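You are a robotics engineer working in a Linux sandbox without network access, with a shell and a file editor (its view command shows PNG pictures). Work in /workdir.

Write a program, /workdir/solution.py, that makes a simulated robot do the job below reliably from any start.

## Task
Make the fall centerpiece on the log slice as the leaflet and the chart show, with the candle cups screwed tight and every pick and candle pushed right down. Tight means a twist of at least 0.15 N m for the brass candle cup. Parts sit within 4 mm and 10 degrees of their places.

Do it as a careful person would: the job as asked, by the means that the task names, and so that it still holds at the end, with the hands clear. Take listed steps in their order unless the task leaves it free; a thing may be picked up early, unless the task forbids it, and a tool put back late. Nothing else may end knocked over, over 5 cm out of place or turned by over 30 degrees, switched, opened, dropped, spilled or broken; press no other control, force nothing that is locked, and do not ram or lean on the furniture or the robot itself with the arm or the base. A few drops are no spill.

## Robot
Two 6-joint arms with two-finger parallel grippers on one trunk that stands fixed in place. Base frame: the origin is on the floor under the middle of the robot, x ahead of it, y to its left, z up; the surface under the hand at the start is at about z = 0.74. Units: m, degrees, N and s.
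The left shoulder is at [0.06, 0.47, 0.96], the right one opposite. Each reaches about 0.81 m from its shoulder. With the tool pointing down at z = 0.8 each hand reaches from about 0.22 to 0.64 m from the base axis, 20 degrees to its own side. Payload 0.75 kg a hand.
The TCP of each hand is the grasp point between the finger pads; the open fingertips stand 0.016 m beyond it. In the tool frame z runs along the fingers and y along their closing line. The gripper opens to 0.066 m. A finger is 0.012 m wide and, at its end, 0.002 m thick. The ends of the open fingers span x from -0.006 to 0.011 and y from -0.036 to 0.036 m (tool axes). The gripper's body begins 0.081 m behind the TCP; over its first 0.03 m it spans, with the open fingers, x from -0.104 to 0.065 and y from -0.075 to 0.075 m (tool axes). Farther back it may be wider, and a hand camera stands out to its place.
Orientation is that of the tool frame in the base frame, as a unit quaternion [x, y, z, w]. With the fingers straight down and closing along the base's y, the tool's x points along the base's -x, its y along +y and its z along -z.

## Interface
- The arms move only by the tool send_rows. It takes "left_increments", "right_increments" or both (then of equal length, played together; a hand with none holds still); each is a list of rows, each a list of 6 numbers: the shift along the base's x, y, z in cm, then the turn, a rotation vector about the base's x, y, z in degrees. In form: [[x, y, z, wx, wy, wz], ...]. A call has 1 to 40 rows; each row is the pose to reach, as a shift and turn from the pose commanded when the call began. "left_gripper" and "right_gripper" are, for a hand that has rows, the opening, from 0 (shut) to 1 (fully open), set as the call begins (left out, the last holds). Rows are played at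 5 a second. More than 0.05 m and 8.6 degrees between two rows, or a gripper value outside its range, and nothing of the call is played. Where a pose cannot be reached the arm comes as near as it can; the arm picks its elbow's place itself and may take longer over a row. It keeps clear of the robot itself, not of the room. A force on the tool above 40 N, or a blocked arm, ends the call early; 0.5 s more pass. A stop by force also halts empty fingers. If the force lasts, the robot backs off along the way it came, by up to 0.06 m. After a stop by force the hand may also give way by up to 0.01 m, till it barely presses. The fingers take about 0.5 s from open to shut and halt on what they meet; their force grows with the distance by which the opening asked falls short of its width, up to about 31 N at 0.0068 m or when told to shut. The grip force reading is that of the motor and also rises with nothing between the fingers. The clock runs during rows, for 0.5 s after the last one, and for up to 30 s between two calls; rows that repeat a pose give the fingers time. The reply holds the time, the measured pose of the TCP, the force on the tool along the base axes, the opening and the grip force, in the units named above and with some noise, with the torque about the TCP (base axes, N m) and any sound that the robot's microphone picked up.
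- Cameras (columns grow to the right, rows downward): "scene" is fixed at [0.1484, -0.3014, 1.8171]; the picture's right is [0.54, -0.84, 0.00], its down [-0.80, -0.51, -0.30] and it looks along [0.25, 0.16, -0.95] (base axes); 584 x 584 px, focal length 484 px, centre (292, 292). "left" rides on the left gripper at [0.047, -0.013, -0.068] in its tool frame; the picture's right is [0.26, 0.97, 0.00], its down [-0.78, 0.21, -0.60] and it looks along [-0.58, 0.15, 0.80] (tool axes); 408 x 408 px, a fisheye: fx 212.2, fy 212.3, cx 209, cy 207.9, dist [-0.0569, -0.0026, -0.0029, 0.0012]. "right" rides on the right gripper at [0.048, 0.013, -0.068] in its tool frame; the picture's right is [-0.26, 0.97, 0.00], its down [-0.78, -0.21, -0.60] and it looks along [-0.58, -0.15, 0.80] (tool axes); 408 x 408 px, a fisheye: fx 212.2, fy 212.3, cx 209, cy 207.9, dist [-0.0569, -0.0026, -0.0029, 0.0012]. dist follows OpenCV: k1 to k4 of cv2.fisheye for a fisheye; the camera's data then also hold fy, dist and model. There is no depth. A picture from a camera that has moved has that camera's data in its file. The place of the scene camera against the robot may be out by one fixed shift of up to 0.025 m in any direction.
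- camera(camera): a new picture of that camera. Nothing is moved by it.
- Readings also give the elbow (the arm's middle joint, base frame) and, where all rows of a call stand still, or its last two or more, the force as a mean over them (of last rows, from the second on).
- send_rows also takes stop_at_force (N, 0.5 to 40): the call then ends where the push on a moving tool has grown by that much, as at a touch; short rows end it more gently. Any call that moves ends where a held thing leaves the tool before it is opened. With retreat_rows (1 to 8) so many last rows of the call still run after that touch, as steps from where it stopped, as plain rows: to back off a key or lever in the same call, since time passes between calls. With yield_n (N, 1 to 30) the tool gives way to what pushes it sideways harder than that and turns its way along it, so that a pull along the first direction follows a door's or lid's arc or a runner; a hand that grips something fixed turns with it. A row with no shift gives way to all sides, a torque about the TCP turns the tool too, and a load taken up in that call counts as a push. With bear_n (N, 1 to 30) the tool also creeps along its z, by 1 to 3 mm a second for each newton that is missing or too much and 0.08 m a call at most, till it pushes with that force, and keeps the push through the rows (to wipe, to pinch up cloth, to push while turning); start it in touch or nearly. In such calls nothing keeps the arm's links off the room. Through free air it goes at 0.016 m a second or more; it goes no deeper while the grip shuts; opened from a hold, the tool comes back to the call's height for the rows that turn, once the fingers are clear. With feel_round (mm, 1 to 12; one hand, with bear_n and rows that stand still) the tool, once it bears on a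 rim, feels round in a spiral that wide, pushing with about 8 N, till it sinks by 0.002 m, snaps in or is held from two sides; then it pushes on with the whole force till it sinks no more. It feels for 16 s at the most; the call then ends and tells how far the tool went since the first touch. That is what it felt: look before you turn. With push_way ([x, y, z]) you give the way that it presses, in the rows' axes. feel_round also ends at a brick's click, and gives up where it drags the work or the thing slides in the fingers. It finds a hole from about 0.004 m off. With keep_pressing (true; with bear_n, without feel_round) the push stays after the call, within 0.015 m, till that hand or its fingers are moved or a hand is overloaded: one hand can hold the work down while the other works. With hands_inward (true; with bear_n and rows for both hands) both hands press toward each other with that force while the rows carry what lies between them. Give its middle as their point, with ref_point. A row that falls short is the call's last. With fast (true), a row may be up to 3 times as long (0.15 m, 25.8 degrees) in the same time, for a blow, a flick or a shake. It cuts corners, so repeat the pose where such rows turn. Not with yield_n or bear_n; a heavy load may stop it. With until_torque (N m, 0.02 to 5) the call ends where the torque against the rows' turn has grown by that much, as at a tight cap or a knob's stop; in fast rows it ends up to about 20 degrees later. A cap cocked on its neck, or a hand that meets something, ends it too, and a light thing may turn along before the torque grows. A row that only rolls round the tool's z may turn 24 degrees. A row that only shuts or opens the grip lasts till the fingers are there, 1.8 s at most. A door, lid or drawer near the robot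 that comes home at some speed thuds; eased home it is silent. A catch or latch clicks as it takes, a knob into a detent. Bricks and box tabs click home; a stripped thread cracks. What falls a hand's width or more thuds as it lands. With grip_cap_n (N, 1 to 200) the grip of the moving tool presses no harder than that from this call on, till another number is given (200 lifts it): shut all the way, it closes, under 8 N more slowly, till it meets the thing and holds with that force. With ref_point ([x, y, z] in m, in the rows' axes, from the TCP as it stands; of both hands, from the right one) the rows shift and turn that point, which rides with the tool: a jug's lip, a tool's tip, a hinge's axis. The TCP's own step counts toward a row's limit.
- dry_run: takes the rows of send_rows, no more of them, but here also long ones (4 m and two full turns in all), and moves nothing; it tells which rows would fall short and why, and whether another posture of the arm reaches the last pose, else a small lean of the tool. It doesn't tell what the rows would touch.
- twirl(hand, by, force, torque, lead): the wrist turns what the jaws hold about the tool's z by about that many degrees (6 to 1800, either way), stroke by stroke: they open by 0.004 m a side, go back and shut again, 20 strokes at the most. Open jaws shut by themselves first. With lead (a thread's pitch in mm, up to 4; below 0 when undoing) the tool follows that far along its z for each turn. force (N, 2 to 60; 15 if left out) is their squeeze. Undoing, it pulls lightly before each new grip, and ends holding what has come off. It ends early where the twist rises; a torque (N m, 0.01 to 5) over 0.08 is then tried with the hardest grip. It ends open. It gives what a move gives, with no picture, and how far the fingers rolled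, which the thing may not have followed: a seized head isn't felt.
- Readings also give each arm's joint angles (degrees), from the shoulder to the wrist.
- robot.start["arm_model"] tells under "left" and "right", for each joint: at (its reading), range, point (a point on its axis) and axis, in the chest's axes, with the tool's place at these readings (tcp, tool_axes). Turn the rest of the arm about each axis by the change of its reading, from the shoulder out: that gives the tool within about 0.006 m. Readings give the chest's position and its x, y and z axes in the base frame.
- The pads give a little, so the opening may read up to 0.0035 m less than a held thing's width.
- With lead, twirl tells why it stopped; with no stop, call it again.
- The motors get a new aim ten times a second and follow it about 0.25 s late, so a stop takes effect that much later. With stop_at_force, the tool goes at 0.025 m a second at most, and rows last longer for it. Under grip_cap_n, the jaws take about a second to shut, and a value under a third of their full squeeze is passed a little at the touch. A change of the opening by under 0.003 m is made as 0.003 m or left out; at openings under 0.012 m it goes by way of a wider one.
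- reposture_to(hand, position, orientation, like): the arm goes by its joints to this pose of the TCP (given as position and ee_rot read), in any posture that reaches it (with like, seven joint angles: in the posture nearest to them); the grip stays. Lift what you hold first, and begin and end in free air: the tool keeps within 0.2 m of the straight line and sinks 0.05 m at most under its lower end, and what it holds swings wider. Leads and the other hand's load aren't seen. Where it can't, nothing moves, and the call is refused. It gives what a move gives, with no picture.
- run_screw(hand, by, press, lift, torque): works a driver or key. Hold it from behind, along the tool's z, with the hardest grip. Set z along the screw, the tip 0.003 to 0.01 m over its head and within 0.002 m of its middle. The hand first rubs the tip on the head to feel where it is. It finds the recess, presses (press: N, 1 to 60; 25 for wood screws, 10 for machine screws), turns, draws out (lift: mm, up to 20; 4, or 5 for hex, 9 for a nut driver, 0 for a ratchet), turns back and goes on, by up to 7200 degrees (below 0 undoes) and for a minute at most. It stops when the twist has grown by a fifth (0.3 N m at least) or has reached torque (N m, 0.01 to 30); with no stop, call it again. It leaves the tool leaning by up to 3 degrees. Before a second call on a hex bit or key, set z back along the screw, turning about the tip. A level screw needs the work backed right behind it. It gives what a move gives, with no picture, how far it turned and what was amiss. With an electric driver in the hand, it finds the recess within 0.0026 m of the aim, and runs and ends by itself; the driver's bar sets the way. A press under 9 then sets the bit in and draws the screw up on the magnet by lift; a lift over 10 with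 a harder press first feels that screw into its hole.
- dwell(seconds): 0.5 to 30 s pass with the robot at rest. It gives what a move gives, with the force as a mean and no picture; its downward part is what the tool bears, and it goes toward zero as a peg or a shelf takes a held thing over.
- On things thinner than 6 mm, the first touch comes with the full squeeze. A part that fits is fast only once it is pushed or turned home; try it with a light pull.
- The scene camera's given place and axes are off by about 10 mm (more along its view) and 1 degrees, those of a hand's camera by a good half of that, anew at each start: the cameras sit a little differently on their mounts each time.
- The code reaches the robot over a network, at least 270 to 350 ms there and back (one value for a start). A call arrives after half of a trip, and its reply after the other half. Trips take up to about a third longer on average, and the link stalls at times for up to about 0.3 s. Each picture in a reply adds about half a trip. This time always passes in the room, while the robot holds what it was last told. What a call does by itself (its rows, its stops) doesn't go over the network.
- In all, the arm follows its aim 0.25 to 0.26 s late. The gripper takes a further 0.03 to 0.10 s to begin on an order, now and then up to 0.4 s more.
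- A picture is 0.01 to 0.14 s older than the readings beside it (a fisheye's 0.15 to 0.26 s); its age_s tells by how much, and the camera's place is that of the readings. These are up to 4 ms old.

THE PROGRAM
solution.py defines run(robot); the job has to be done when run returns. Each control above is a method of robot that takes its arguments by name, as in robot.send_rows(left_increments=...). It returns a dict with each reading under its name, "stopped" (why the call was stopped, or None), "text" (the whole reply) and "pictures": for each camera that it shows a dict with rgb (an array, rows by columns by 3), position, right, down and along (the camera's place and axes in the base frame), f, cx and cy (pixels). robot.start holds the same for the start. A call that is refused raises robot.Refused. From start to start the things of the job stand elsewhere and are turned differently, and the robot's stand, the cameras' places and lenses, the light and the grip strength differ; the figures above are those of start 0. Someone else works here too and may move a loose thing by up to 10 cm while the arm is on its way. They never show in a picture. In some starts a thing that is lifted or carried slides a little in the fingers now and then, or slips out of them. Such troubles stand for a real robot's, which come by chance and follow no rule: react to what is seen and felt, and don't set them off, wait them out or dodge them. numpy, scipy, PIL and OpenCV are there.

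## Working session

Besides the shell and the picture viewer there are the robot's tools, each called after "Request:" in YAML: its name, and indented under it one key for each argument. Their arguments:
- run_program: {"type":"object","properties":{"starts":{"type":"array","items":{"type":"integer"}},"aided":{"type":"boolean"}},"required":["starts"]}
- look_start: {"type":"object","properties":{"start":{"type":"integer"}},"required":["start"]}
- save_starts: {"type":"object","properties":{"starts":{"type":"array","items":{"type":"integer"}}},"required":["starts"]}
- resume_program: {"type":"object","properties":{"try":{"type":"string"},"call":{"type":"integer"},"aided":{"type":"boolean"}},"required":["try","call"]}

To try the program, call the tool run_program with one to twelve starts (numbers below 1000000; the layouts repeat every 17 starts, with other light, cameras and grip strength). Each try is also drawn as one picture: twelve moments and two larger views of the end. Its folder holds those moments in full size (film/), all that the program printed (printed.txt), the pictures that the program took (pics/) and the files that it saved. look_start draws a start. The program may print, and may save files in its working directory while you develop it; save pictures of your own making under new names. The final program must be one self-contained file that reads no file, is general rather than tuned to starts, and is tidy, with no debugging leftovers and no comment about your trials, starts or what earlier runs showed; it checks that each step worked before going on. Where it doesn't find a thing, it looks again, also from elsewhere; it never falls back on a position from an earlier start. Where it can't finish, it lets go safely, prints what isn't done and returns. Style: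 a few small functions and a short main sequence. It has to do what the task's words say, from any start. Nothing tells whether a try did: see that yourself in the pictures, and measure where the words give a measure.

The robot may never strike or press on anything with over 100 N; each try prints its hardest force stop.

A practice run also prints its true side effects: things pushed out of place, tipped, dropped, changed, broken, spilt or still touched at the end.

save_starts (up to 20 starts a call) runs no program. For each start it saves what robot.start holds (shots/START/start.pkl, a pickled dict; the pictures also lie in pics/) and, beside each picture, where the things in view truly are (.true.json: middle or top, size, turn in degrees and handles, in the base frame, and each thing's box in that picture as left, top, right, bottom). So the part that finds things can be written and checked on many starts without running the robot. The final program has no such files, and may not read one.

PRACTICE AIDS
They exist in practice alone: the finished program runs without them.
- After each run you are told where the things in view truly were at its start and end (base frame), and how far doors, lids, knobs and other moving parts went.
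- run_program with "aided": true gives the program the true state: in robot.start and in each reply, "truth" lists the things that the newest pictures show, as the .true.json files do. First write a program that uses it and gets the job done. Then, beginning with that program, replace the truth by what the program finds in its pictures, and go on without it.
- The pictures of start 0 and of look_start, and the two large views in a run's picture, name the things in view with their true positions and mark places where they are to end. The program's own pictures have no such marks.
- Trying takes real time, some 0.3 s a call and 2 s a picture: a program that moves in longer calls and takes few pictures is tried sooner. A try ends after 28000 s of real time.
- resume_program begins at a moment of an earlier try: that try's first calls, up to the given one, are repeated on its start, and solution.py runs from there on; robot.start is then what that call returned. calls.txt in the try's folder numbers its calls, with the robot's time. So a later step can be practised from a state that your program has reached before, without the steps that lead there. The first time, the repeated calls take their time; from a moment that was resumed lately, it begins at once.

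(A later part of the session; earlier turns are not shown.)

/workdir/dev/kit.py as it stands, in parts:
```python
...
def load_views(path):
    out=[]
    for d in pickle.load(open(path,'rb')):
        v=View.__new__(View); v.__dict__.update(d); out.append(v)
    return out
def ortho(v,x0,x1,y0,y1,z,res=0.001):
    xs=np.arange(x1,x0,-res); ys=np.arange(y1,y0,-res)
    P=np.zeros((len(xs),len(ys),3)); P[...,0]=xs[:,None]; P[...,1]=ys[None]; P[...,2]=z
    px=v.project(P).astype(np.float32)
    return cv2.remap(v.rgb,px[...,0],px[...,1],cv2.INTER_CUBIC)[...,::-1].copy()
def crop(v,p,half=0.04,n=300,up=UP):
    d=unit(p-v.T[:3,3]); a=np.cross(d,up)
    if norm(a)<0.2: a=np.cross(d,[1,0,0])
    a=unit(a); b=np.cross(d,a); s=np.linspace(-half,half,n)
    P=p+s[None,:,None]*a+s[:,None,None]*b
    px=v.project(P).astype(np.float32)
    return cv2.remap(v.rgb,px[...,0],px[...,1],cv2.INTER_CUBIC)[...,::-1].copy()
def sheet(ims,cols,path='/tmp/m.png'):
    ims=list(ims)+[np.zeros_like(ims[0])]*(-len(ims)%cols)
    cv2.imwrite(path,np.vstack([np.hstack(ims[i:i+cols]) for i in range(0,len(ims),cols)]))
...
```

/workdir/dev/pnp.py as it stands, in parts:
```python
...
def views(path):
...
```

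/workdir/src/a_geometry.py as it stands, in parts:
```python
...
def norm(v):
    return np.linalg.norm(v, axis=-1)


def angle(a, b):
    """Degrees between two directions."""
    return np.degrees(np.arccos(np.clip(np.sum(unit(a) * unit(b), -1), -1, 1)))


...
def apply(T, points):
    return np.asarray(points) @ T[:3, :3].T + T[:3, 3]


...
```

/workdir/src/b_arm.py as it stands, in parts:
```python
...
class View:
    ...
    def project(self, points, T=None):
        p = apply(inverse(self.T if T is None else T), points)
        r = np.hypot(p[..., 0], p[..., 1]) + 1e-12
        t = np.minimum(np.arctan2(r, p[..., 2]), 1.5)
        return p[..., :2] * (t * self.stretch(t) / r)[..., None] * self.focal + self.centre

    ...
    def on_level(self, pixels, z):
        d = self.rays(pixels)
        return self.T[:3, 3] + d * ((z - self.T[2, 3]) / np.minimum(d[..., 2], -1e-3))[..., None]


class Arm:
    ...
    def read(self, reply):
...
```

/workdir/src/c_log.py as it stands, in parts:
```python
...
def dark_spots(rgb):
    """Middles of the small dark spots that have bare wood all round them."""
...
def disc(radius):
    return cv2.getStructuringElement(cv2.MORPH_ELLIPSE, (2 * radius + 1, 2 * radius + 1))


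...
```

View /tmp/m.png

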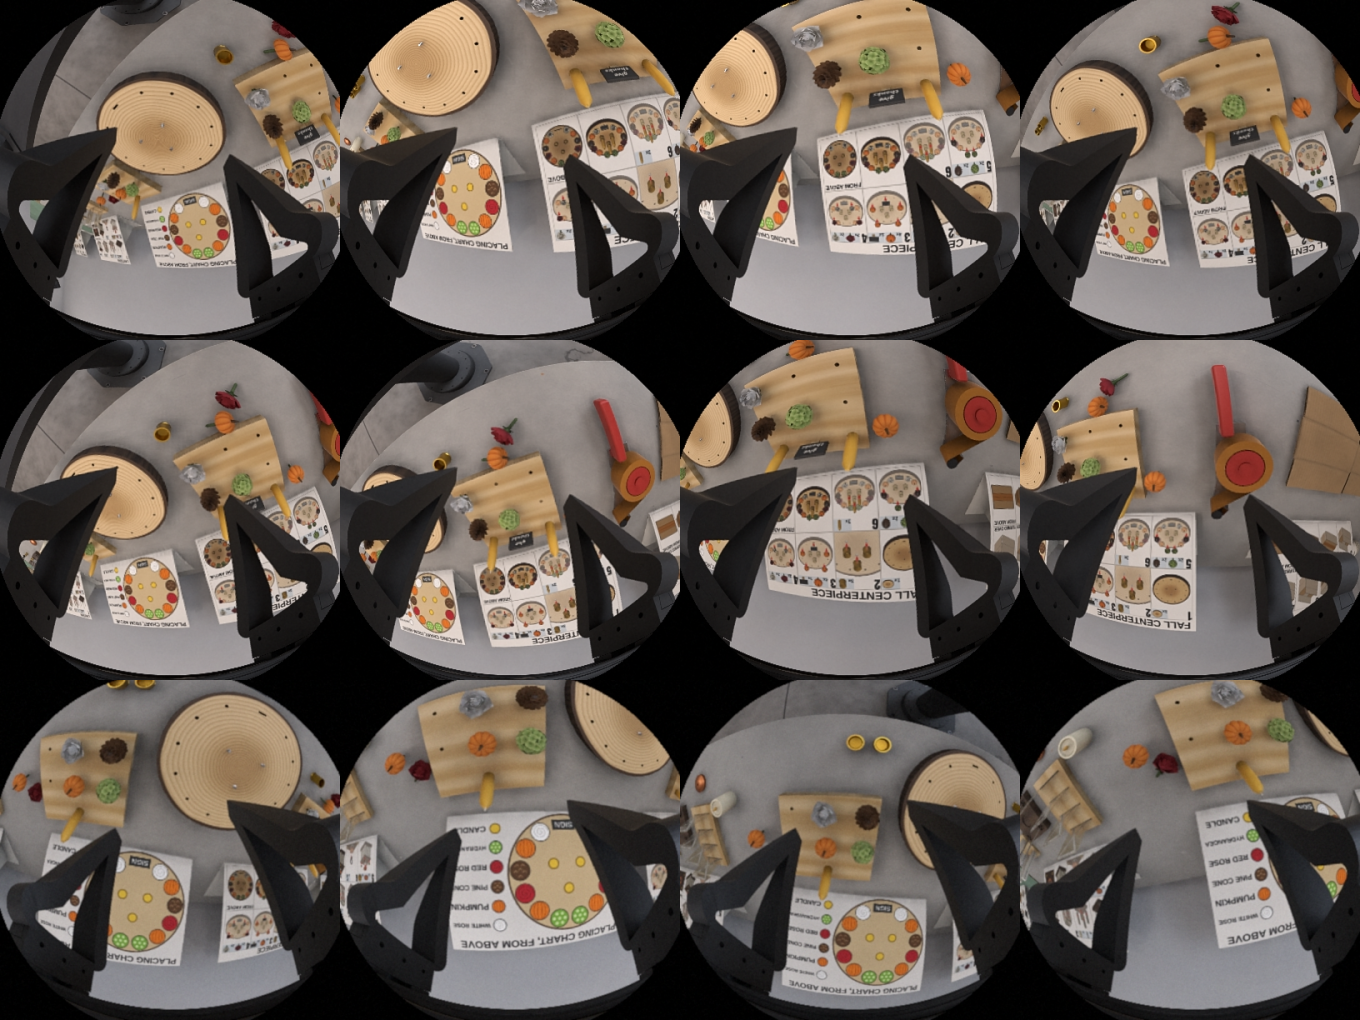

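```bash
cd /workdir; python3 - <<'E'
import sys; sys.path.insert(0,'/workdir/dev')
from kit import *
v=load_views('runs/024_start15/views.pkl')
p=np.array([0.521,0.22,0.785])
vs=sorted(v[:16],key=lambda w:angle(p-w.T[:3,3],w.T[:3,2])/100+norm(p-w.T[:3,3])*3)
ims=[crop(w,p,0.05,300) for w in vs[:8]]
L,R,log=pickle.load(open('runs/024_start15/state.pkl','rb'))
p=apply(log,HOLES[0]); vs=sorted(v,key=lambda w:angle(p-w.T[:3,3],w.T[:3,2])/100+norm(p-w.T[:3,3])*3)
ims+=[ortho(w,p[0]-0.015,p[0]+0.015,p[1]-0.015,p[1]+0.015,0.78,0.0001)[:300,:300] for w in vs[:4]]
sheet(ims,4)
E
```

```text
(no output)
```

View /tmp/m.png

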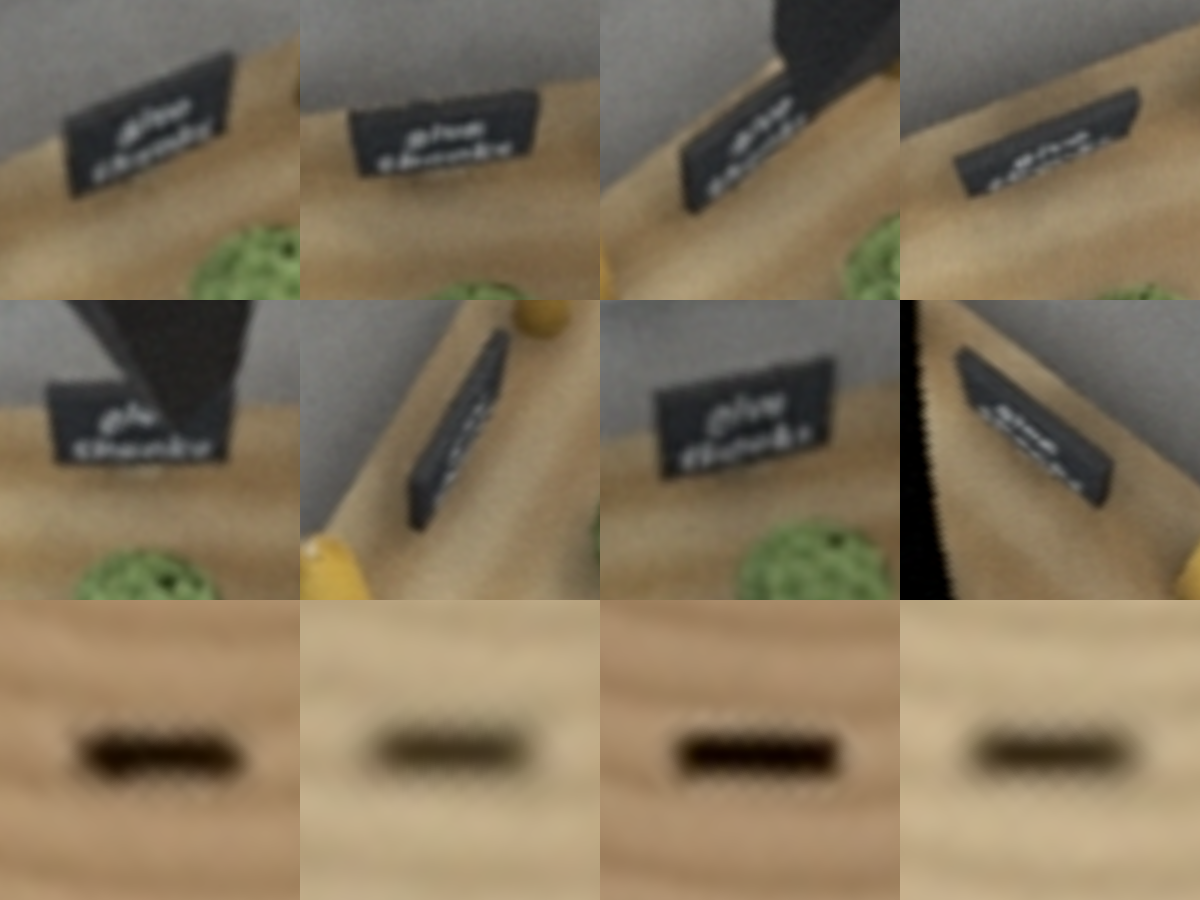

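```bash
cd /workdir; cat >> dev/kit.py <<'E'
SURVEYS=sorted(glob.glob('/workdir/runs/024_start*'))+['/workdir/runs/023_start%d'%i for i in (0,1,2,7)]
def run_truth(run):
    import os
    if os.path.exists(run+'/truth.pkl'): return pickle.load(open(run+'/truth.pkl','rb'))
    start,lg=pickle.load(open(run+'/log.pkl','rb')); out=[]
    for r in [start]+[c[2] for c in lg]:
        for t in r.get('truth') or []:
            if not any(u['name']==t['name'] and norm(np.subtract(u['centre'],t['centre']))<0.01 for u in out): out.append(t)
    pickle.dump(out,open(run+'/truth.pkl','wb')); return out
E
python3 - <<'E'
import sys; sys.path.insert(0,'/workdir/dev')
from kit import *
th=run_truth(SURVEYS[0])
for t in th:
    if not('pick' in t['name']): print(t['name'],t['centre'],t['size'],t['yaw'],t['foot_top_z'])
im=np.full((900,1300,3),255,np.uint8)
def bal(v,log):
    g=np.mgrid[-0.2:0.17:0.01,-0.5:0.5:0.01].reshape(2,-1).T; P=np.c_[g+log[:2,3],np.full(len(g),0.74)]
    px=v.project(P); ok=norm(px-v.centre)<190; c=v.rgb[px[ok,1].astype(int),px[ok,0].astype(int)].astype(float)+1
    k=(c.max(1)/c.min(1)<1.35)&(c.mean(1)>60); return np.median(c[k],0)
col={'orange':(0,140,255),'red':(0,0,220),'white':(160,160,160),'green':(0,180,0),'pine':(20,50,100),'yellow':(0,220,220),'brass':(200,0,200),'little':(0,0,0),'drilled':(255,180,0)}
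for run in SURVEYS:
    vs=load_views(run+'/views.pkl'); log=pickle.load(open(run+'/state.pkl','rb'))[2]; th=run_truth(run)
    W=np.array([bal(v,log) for v in vs]); print(run[-8:],W[:16].mean(0).round(),W[:16].std(0).round(),W[16:].mean(0).round(),W[16:].std(0).round())
    for v,w in zip(vs,W):
        for t in th:
            k=t['name'].split()[0]
            if k not in col or (k=='white' and 'rose' not in t['name']): continue
            p=np.array(t['centre'])+[0,0,0.01]
            if angle(p-v.T[:3,3],v.T[:3,2])>50 or norm(p-v.T[:3,3])>0.4 or v.project(p)[1]>170: continue
            px=v.project(p+np.random.randn(3,3)*(0.05 if k=='drilled' else 0.005)*[1,1,0.3]); px=px[(px>0).all(1)&(px<407).all(1)]
            c=(v.rgb[px[:,1].astype(int),px[:,0].astype(int)]+2.)/w; s=c/c.sum(1,keepdims=True)
            for a,b in zip(s,c):
                cv2.circle(im,(int((a[0]-0.2)*1100),int(450-(a[1]-0.1)*1000)),1,col[k],-1)
                cv2.circle(im,(int((a[0]-0.2)*1100),int(890-b.mean()*250)),1,col[k],-1)
                cv2.circle(im,(700+int(a[2]*1200),int(890-b.mean()*250)),1,col[k],-1)
                cv2.circle(im,(700+int(a[2]*1200),int(450-(a[1]/a[0])*280)),1,col[k],-1)
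cv2.imwrite('/tmp/m.png',im)
E
```

```text
drilled log slice [0.484, -0.074, 0.76] [0.299, 0.299, 0.04] -89.0 [0.74, 0.78]
little chalk sign [0.621, 0.22, 0.782] [0.058, 0.006, 0.067] -90.0 [0.748, 0.815]
yellow taper candle [0.622, -0.37, 0.807] [0.021, 0.021, 0.119] -90.0 [0.748, 0.867]
yellow taper candle [0.622, 0.148, 0.807] [0.021, 0.021, 0.119] -90.0 [0.748, 0.867]
_start10 [126. 130. 132.] [8. 9. 9.] [133. 131. 130.] [11. 11. 12.]
_start13 [132. 131. 128.] [6. 6. 6.] [116. 112. 108.] [12. 12. 12.]
_start15 [119. 119. 117.] [7. 7. 7.] [110. 101.  95.] [7. 6. 6.]
4_start4 [138. 128. 123.] [10. 10. 10.] [120. 115. 114.] [11. 11. 11.]
4_start8 [130. 129. 128.] [11. 11. 12.] [132. 130. 127.] [10. 11. 12.]
4_start9 [112. 110. 104.] [8. 9. 9.] [119. 118. 114.] [ 9. 10. 11.]
3_start0 [112. 111. 108.] [8. 8. 8.] [116. 111. 105.] [8. 8. 7.]
3_start1 [108. 107. 104.] [8. 9. 9.] [128. 125. 123.] [ 9.  9. 10.]
3_start2 [124. 115. 109.] [11. 10.  9.] [107. 105. 102.] [10. 10. 10.]
3_start7 [125. 122. 117.] [12. 12. 12.] [110. 109. 106.] [10. 10. 11.]
```

View /tmp/m.png

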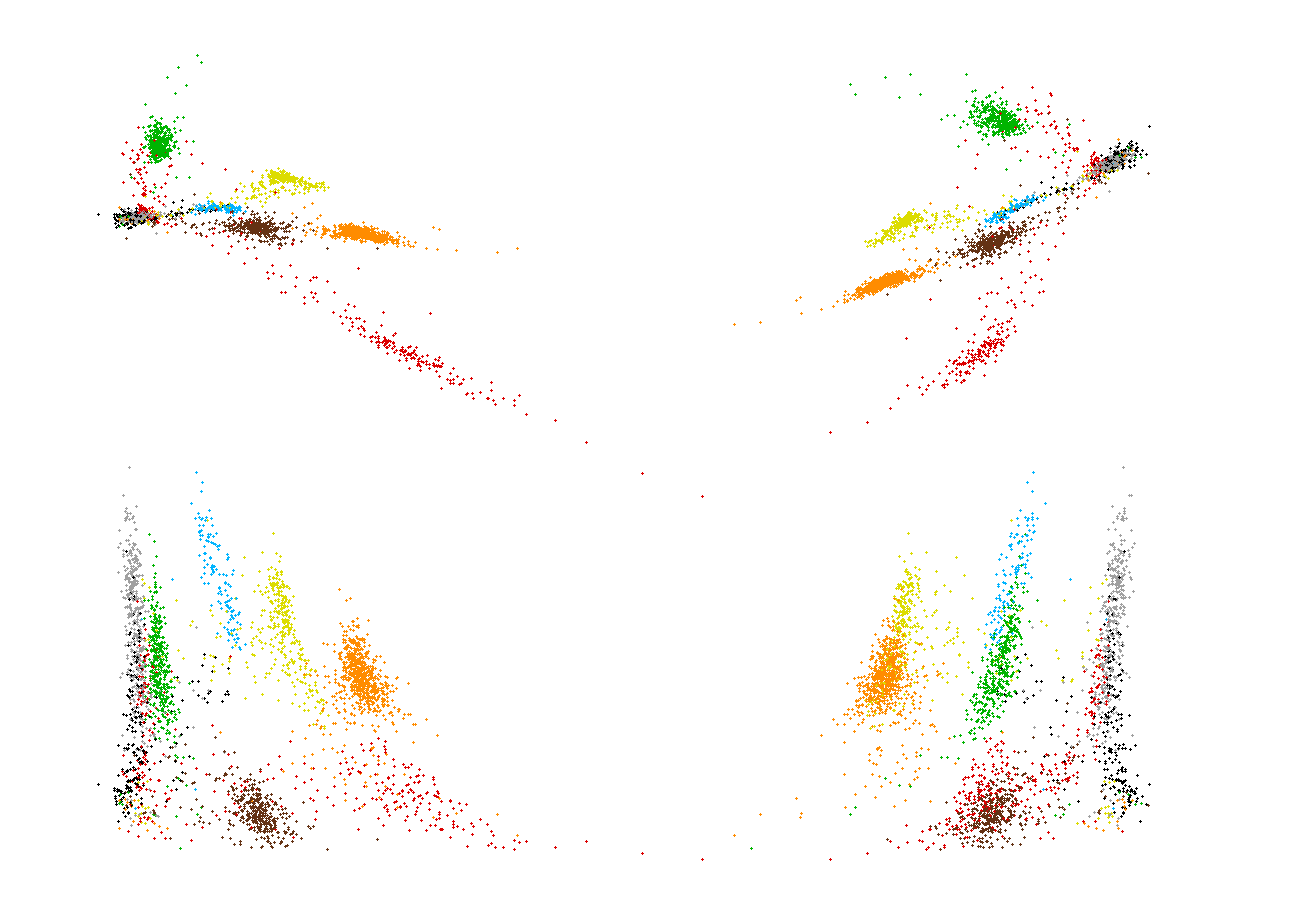

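```bash
cd /workdir; cat > /tmp/t1.py <<'E'
import sys; sys.path.insert(0,'/workdir/dev')
from kit import *
def finger_mask(v,width):
    m=np.zeros(v.rgb.shape[:2],np.uint8)
    for s in (-1,1):
        prof=[(0.014,0.010,0.004),(0,0.012,0.012),(-0.02,0.020,0.022),(-0.04,0.028,0.030),(-0.06,0.030,0.032),(-0.075,0.03,0.032)]
        for (z0,x0,t0),(z1,x1,t1) in zip(prof,prof[1:]):
            P=[[a*x,s*(width/2-0.002+b*(t+0.002)),z] for z,x,t in ((z0,x0,t0),(z1,x1,t1)) for a in np.linspace(-1,1,5) for b in (0,.5,1)]
            cv2.fillConvexPoly(m,cv2.convexHull(v.project(apply(v.tool,np.array(P))).astype(np.int32)),1)
    return m
ims=[]
for run in SURVEYS[:4]:
    vs=load_views(run+'/views.pkl')
    for v in (vs[0],vs[20]):
        m=finger_mask(v,0.066); im=v.rgb[...,::-1].copy()
        cv2.drawContours(im,cv2.findContours(m,cv2.RETR_LIST,cv2.CHAIN_APPROX_NONE)[0],-1,(0,0,255)); cv2.circle(im,(204,204),200,(0,255,0)); ims.append(cv2.resize(im,(340,340)))
sheet(ims,4)
E
python3 /tmp/t1.py
```

```text
(no output)
```

View /tmp/m.png

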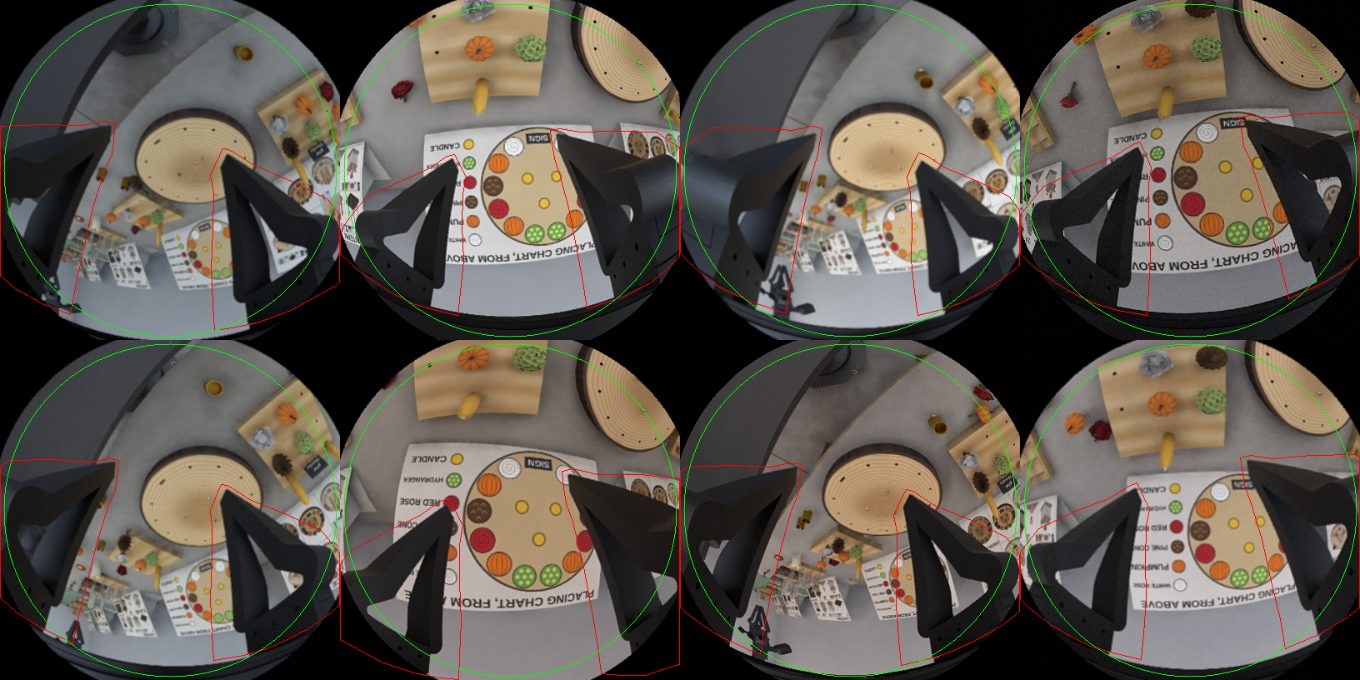

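```bash
cd /workdir; cat > /tmp/t2.py <<'E'
import sys; sys.path.insert(0,'/workdir/dev')
from kit import *
from scipy.ndimage import gaussian_filter, maximum_filter
exec(open('/tmp/t1.py').read().split('ims=[]')[0].split('from kit import *')[1])
def valid(v):
    r,c=np.mgrid[:408,:408]; return ((np.hypot(r-204,c-204)<200)&(r<355)&(finger_mask(v,0.066)==0)).astype(np.float32)
def stereo(vs,log):
    res=0.005; xs=log[0,3]+np.arange(-0.28,0.42,res); ys=log[1,3]+np.arange(-0.68,0.68,res); zs=np.arange(0.74,1.0,res)
    S=np.zeros((len(xs),len(ys),len(zs)),np.float32); Q=S.copy(); W=S.copy(); W2=S.copy()
    for v in vs:
        g=np.log(v.rgb.astype(np.float32).mean(2)+10); m=valid(v)
        d=np.tanh((cv2.GaussianBlur(g,(0,0),1.8)-cv2.GaussianBlur(g,(0,0),4.5))/0.03); m=cv2.erode(m,disc(4))
        i=np.flatnonzero(abs(xs-v.T[0,3])<0.36); j=np.flatnonzero(abs(ys-v.T[1,3])<0.3); box=np.s_[i[0]:i[-1]+1,j[0]:j[-1]+1]
        P=np.stack(np.meshgrid(xs[i],ys[j],zs,indexing='ij'),-1).astype(np.float32)
        px=v.project(P).astype(np.float32).reshape(len(i),-1,2)
        s=cv2.remap(np.dstack([d,m]),px,None,cv2.INTER_LINEAR).reshape(P.shape[:3]+(2,))
        a=s[...,0]*s[...,1]; S[box]+=a; Q[box]+=a*a; W[box]+=s[...,1]
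    num=gaussian_filter(S*S-Q,1.3); den=gaussian_filter(Q*(W-1).clip(0)+0.15*W*(W-1).clip(0),1.3)+3
    return xs,ys,zs,num/den
ims=[]
for run in SURVEYS[:2]+SURVEYS[3:4]:
    vs=load_views(run+'/views.pkl'); log=pickle.load(open(run+'/state.pkl','rb'))[2]; t=time.time()
    xs,ys,zs,C=stereo(vs,log); print(time.time()-t)
    best=C.max(2); h=zs[C.argmax(2)]
    im=cv2.applyColorMap(((h-0.74)/0.26*255).astype(np.uint8),cv2.COLORMAP_TURBO); im[best<0.25]=0
    ims.append(cv2.resize(im[::-1,::-1],None,fx=2.4,fy=2.4,interpolation=cv2.INTER_NEAREST))
    top=((C>0.3)*zs).max(2); im=cv2.applyColorMap(((top-0.74).clip(0)/0.26*255).astype(np.uint8),cv2.COLORMAP_TURBO); im[top==0]=0
    ims.append(cv2.resize(im[::-1,::-1],None,fx=2.4,fy=2.4,interpolation=cv2.INTER_NEAREST))
sheet(ims,2)
E
python3 /tmp/t2.py
```

```text
1.5832889080047607
1.6240081787109375
1.5659143924713135
```

View /tmp/m.png

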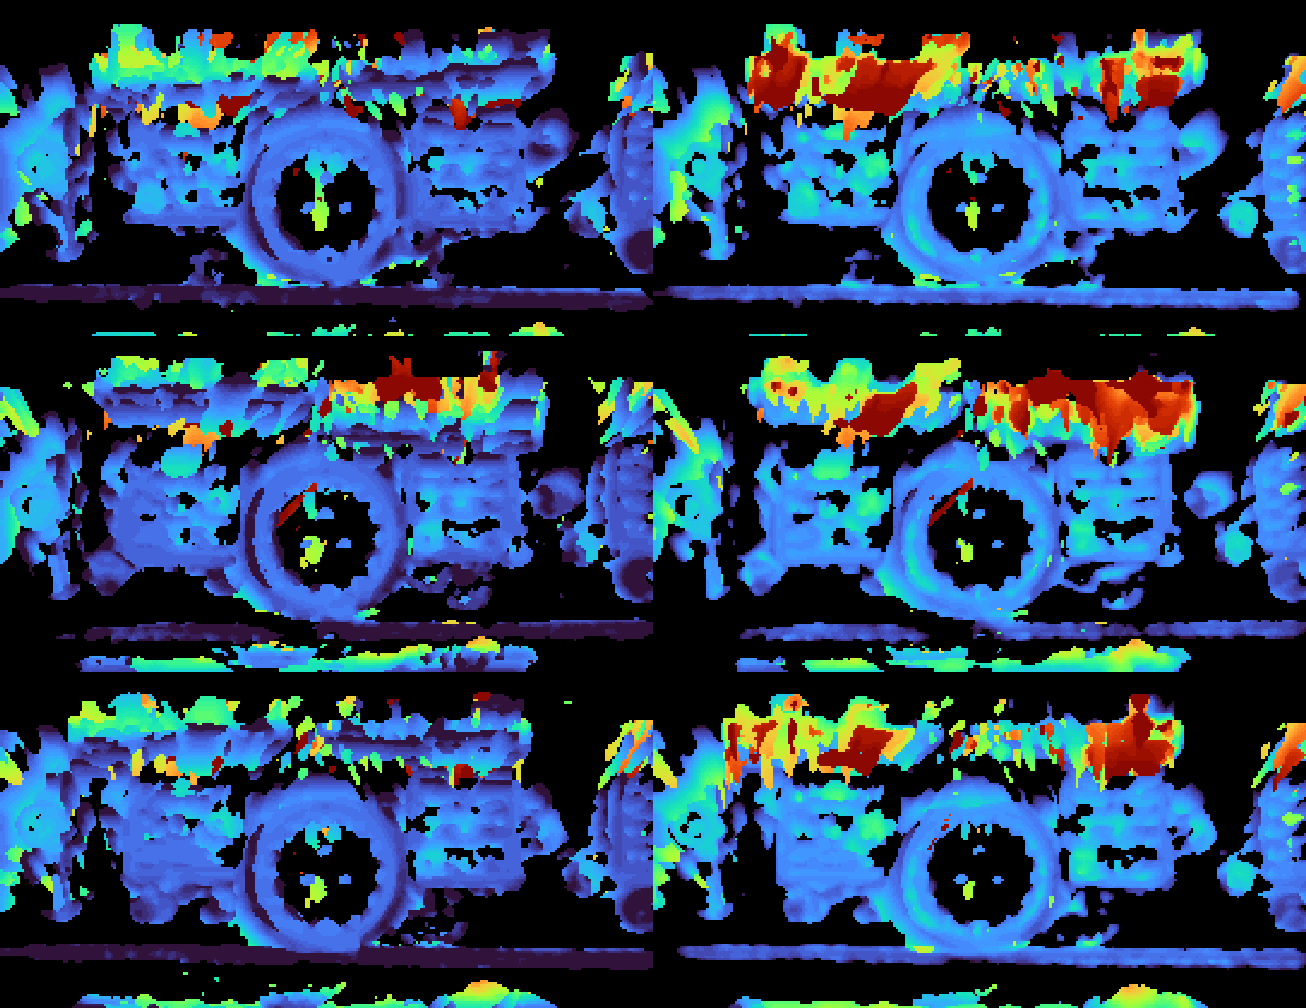

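```bash
cd /workdir; cat > /tmp/t3.py <<'E'
exec(open('/tmp/t2.py').read().split('ims=[]\nfor run')[0])
for run in SURVEYS:
    vs=load_views(run+'/views.pkl'); log=pickle.load(open(run+'/state.pkl','rb'))[2]
    back=max(t['centre'][0] for t in run_truth(run) if 'candle' in t['name'])
    D=[]
    for v in vs:
        g=np.log(v.rgb.astype(np.float32).mean(2)+10); D.append(np.dstack([np.tanh((cv2.GaussianBlur(g,(0,0),1.5)-cv2.GaussianBlur(g,(0,0),4))/0.05),valid(v)]))
    out=[]
    for yc in (0.24,-0.24):
        a,b=np.meshgrid(np.arange(-0.12,0.12,0.006),np.arange(0.02,0.2,0.006))
        near=[i for i,v in enumerate(vs) if abs(v.T[1,3]-log[1,3]-yc)<0.2]
        def sc(x):
            P=np.stack([log[0,3]+x[0]+b*np.tan(x[1])+a*x[2],log[1,3]+yc+a,0.74+b],-1); S=Q=W=0
            for i in near:
                s=cv2.remap(D[i],vs[i].project(P).astype(np.float32),None,cv2.INTER_LINEAR); t=s[...,0]*s[...,1]; S=S+t; Q=Q+t*t; W=W+s[...,1]
            return -(S*S-Q).sum()/((Q*(W-1).clip(0)).sum()+1)
        x=min(([x0,s,0] for x0 in np.arange(0.15,0.3,0.008) for s in np.radians([12,18,24,30])),key=sc)
        r=minimize(sc,x,method='Nelder-Mead',options=dict(initial_simplex=np.array(x)+np.vstack([np.zeros(3),np.diag([0.005,0.05,0.08])]),maxfev=80))
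        out.append('base-log %.3f base-back %.3f slope %.0f yaw %.0f (%.2f)'%(r.x[0],r.x[0]+log[0,3]-back,np.degrees(r.x[1]),np.degrees(r.x[2]),-r.fun))
    print(run[-7:],' | '.join(out))
# rack height from holes
vs=load_views(SURVEYS[3]+'/views.pkl'); c=np.array([0.55,0.242])
for z in (0.76,0.765,0.77,0.775):
    P=np.vstack([v.on_level(dark_spots(v.rgb),z) for v in vs[:16]]); P=P[norm(P[:,:2]-c)<0.02]; print(z,len(P),P.std(0))
E
python3 /tmp/t3.py
```

```text
start10 base-log 0.214 base-back 0.075 slope 28 yaw -1 (0.86) | base-log 0.249 base-back 0.110 slope 27 yaw -1 (0.95)
start13 base-log 0.277 base-back 0.137 slope 30 yaw 0 (0.93) | base-log 0.197 base-back 0.057 slope 29 yaw 1 (0.91)
start15 base-log 0.200 base-back 0.114 slope 29 yaw -3 (0.95) | base-log 0.185 base-back 0.099 slope 29 yaw 4 (0.93)
_start4 base-log 0.259 base-back 0.094 slope 30 yaw -4 (0.89) | base-log 0.261 base-back 0.096 slope 29 yaw 3 (0.95)
_start8 base-log 0.244 base-back 0.125 slope 29 yaw -4 (0.93) | base-log 0.236 base-back 0.117 slope 29 yaw 3 (0.94)
_start9 base-log 0.221 base-back 0.088 slope 30 yaw 6 (0.91) | base-log 0.235 base-back 0.102 slope 28 yaw 8 (0.89)
_start0 base-log 0.229 base-back 0.126 slope 29 yaw -3 (0.95) | base-log 0.209 base-back 0.106 slope 30 yaw 0 (0.92)
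_start1 base-log 0.244 base-back 0.107 slope 29 yaw -5 (0.93) | base-log 0.220 base-back 0.083 slope 29 yaw 9 (0.88)
_start2 base-log 0.234 base-back 0.102 slope 30 yaw 5 (0.94) | base-log 0.201 base-back 0.069 slope 29 yaw -3 (0.92)
_start7 base-log 0.238 base-back 0.094 slope 29 yaw 1 (0.94) | base-log 0.240 base-back 0.096 slope 29 yaw -4 (0.91)
0.76 14 [0.0036 0.0052 0.    ]
0.765 14 [0.0024 0.0034 0.    ]
0.77 14 [0.0011 0.0017 0.    ]
0.775 14 [0.0006 0.0006 0.    ]
```

```bash
cd /workdir; cat > /tmp/t4.py <<'E'
exec(open('/tmp/t2.py').read().split('def stereo')[0])
def over(x,lo,hi): return np.clip((x-lo)/(hi-lo),0,1)
def white_of(vs):
    c=np.vstack([v.rgb[valid(v)>0][::23] for v in vs]).astype(float)+1
    return np.median(c[(c.max(1)<1.35*c.min(1))&(c.mean(1)>70)],0)
def classes(v,w):
    c=(cv2.GaussianBlur(v.rgb.astype(np.float32),(0,0),0.7)+2)/np.float32(w); V=c.mean(2); r,g=c[...,0]/V/3,c[...,1]/V/3
    neutral=over(r,0.37,0.35)*over(g,0.365,0.35)
    l=np.log(V); rough=cv2.GaussianBlur(np.abs(l-cv2.GaussianBlur(l,(0,0),2.5))*neutral,(0,0),2)
    return dict(pumpkin=over(r,0.47,0.49)*over(g,0.275,0.29)*over(g,0.35,0.335)*over(V,0.3,0.4),
      red=over(g,0.29,0.265)*over(r,0.38,0.42), hyd=over(g,0.36,0.38)*over(r,0.41,0.39)*over(V,0.4,0.55),
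      stem=over(g,0.35,0.37)*over(r,0.39,0.36)*over(V,0.75,0.55),
      cone=over(r,0.375,0.395)*over(r,0.51,0.48)*over(g,0.28,0.295)*over(g,0.355,0.34)*over(V,0.55,0.42),
      gold=over(r,0.41,0.43)*over(g,0.348,0.36), sign=neutral*over(V,0.6,0.45), white=neutral*over(V,0.5,0.65)*over(rough,0.012,0.03))
COL=dict(pumpkin=(0,140,255),red=(0,0,255),hyd=(0,255,0),stem=(255,255,0),cone=(200,0,200),gold=(0,255,255),sign=(255,0,0),white=(255,255,255))
if __name__=='__main__':
  ims=[]
  for run,i in ((0,2),(0,24),(2,22),(3,5),(5,28),(9,25)):
    vs=load_views(SURVEYS[run]+'/views.pkl'); v=vs[i]; w=white_of(vs[:16] if i<16 else vs[16:])
    C=classes(v,w); im=sum(C[k][...,None]*np.float32(COL[k]) for k in C)*valid(v)[...,None]
    ims.append(np.vstack([v.rgb[:220,:,::-1],im[:220].clip(0,255).astype(np.uint8)]))
  sheet(ims,3)
E
python3 /tmp/t4.py
```

```text
(no output)
```

View /tmp/m.png

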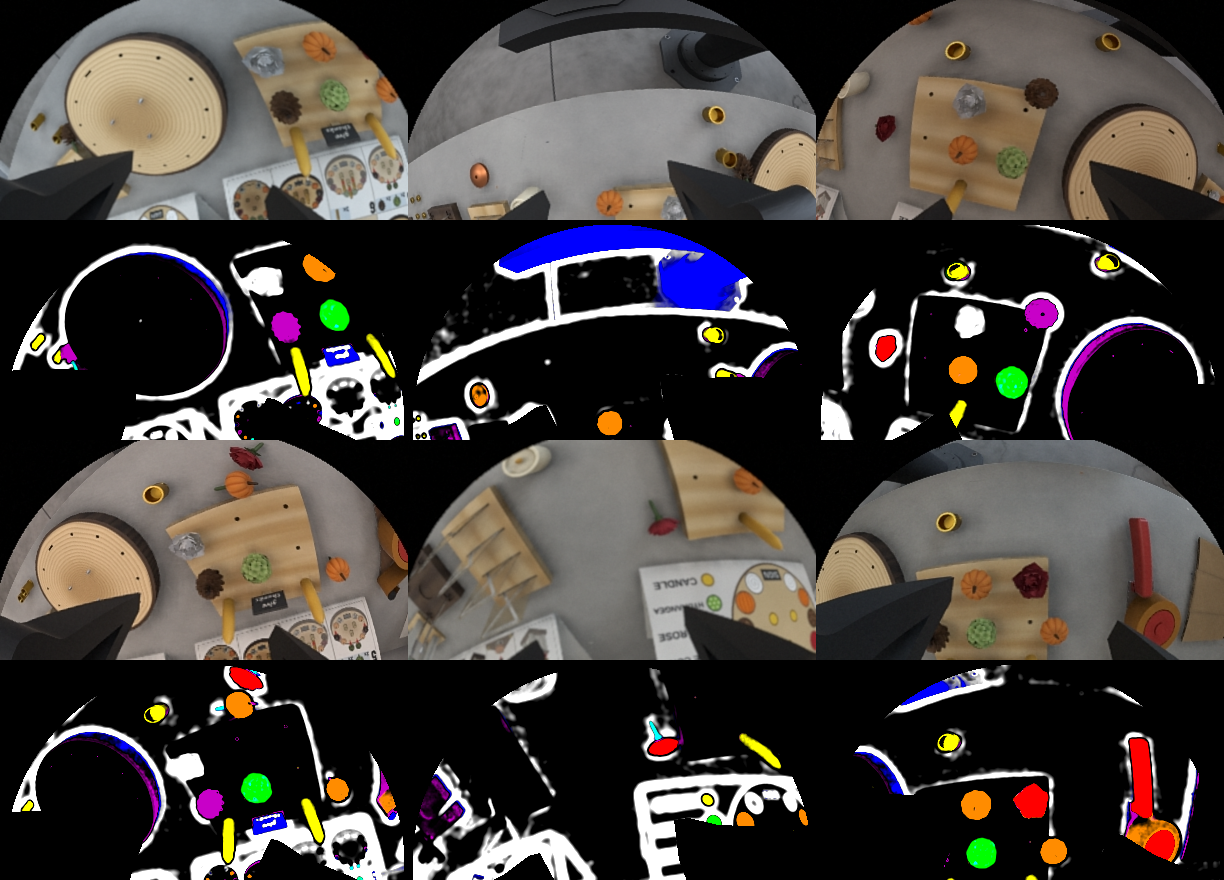

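```bash
cd /workdir; free -m | head -2; for r in runs/0{07,08,09,10,11,12,13,14,15,16,17,18,19,20,21,22}_start0; do echo $r $(ls $r/*.png 2>/dev/null | grep -v film | xargs -n1 basename 2>/dev/null| tr '\n' ' '); done; python3 - <<'E'
import sys; sys.path.insert(0,'/workdir/dev')
from kit import *
ims=[]
for run,p,h in (('024_start15',(0.347,-0.286,0.782),0.05),('024_start15',(0.237,-0.497,0.776),0.05),('024_start15',(0.334,0.336,0.757),0.05),('024_start15',(0.438,0.424,0.762),0.05),('024_start10',(0.43,-0.235,0.765),0.05),('024_start15',(0.522,0.148,0.82),0.07),('023_start0',(0.2257,0.1311,0.757),0.035),('023_start0',(0.2414,-0.3286,0.757),0.035)):
    v=load_views('runs/%s/views.pkl'%run); p=np.array(p)
    v=[w for w in v if norm(w.project(p)-204)<185 and w.project(p)[1]<150]
    v=sorted(v,key=lambda w:norm(p-w.T[:3,3])*(1.3-np.sin(np.radians(angle(p-w.T[:3,3],-UP)))))
    ims+=[crop(w,p,h,210) for w in v[:3]]+[np.zeros((210,210,3),np.uint8)]*(3-len(v[:3]))
sheet(ims,6)
E
```

```text
               total        used        free      shared  buff/cache   available
Mem:            3984         334        3452          13         421        3650
runs/007_start0
runs/008_start0 s00.png s01.png s02.png s03.png s04.png
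runs/009_start0 s00.png s01.png s02.png s03.png s04.png s05.png s10.png s11.png s12.png s13.png s20.png s21.png s22.png
runs/010_start0 s0_000.png s0_030.png s0_060.png s0_090.png s0_120.png s0_150.png s0_180.png s0_210.png s0_240.png s0_270.png s1_000.png s1_030.png s1_060.png s1_090.png s1_120.png s1_150.png s1_180.png s1_210.png s1_240.png s1_270.png
runs/011_start0 a0.png a1.png a2.png
runs/012_start0 a0.png a1.png a10.png a11.png a12.png a2.png a3.png a4.png a5.png a6.png a7.png a8.png a9.png
runs/013_start0 a0.png a1.png a2.png a3.png a4.png a5.png a6.png a7.png a8.png a9.png
runs/014_start0 a0.png a1.png a2.png a3.png a4.png a5.png a6.png a7.png a8.png a9.png
runs/015_start0
runs/016_start0
runs/017_start0 cone0.png cone1.png cone2.png cone3.png cone4.png cone5.png hydr0.png hydr1.png hydr2.png hydr3.png hydr4.png hydr5.png pumpkin0.png pumpkin1.png pumpkin2.png pumpkin3.png pumpkin4.png pumpkin5.png red0.png red1.png red2.png red3.png red4.png red5.png white0.png white1.png white2.png white3.png white4.png white5.png
runs/018_start0 t-45.png t135.png t45.png
runs/019_start0
runs/020_start0 a60_0_30_0.png a60_0_45_0.png a60_0_60_0.png a60_0_60_90.png a60_0_80_0.png a60_180_30_0.png a60_180_45_0.png a60_180_60_0.png a60_180_60_90.png a60_180_80_0.png a80_0_30_0.png a80_0_45_0.png a80_0_60_0.png a80_0_60_90.png a80_0_80_0.png
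runs/021_start0 c0.png c1.png c2.png c3.png c4.png
runs/022_start0 c3.png c4.png hydr1.png hydr2.png hydr5.png red1.png red2.png red5.png white1.png white2.png white5.png
```

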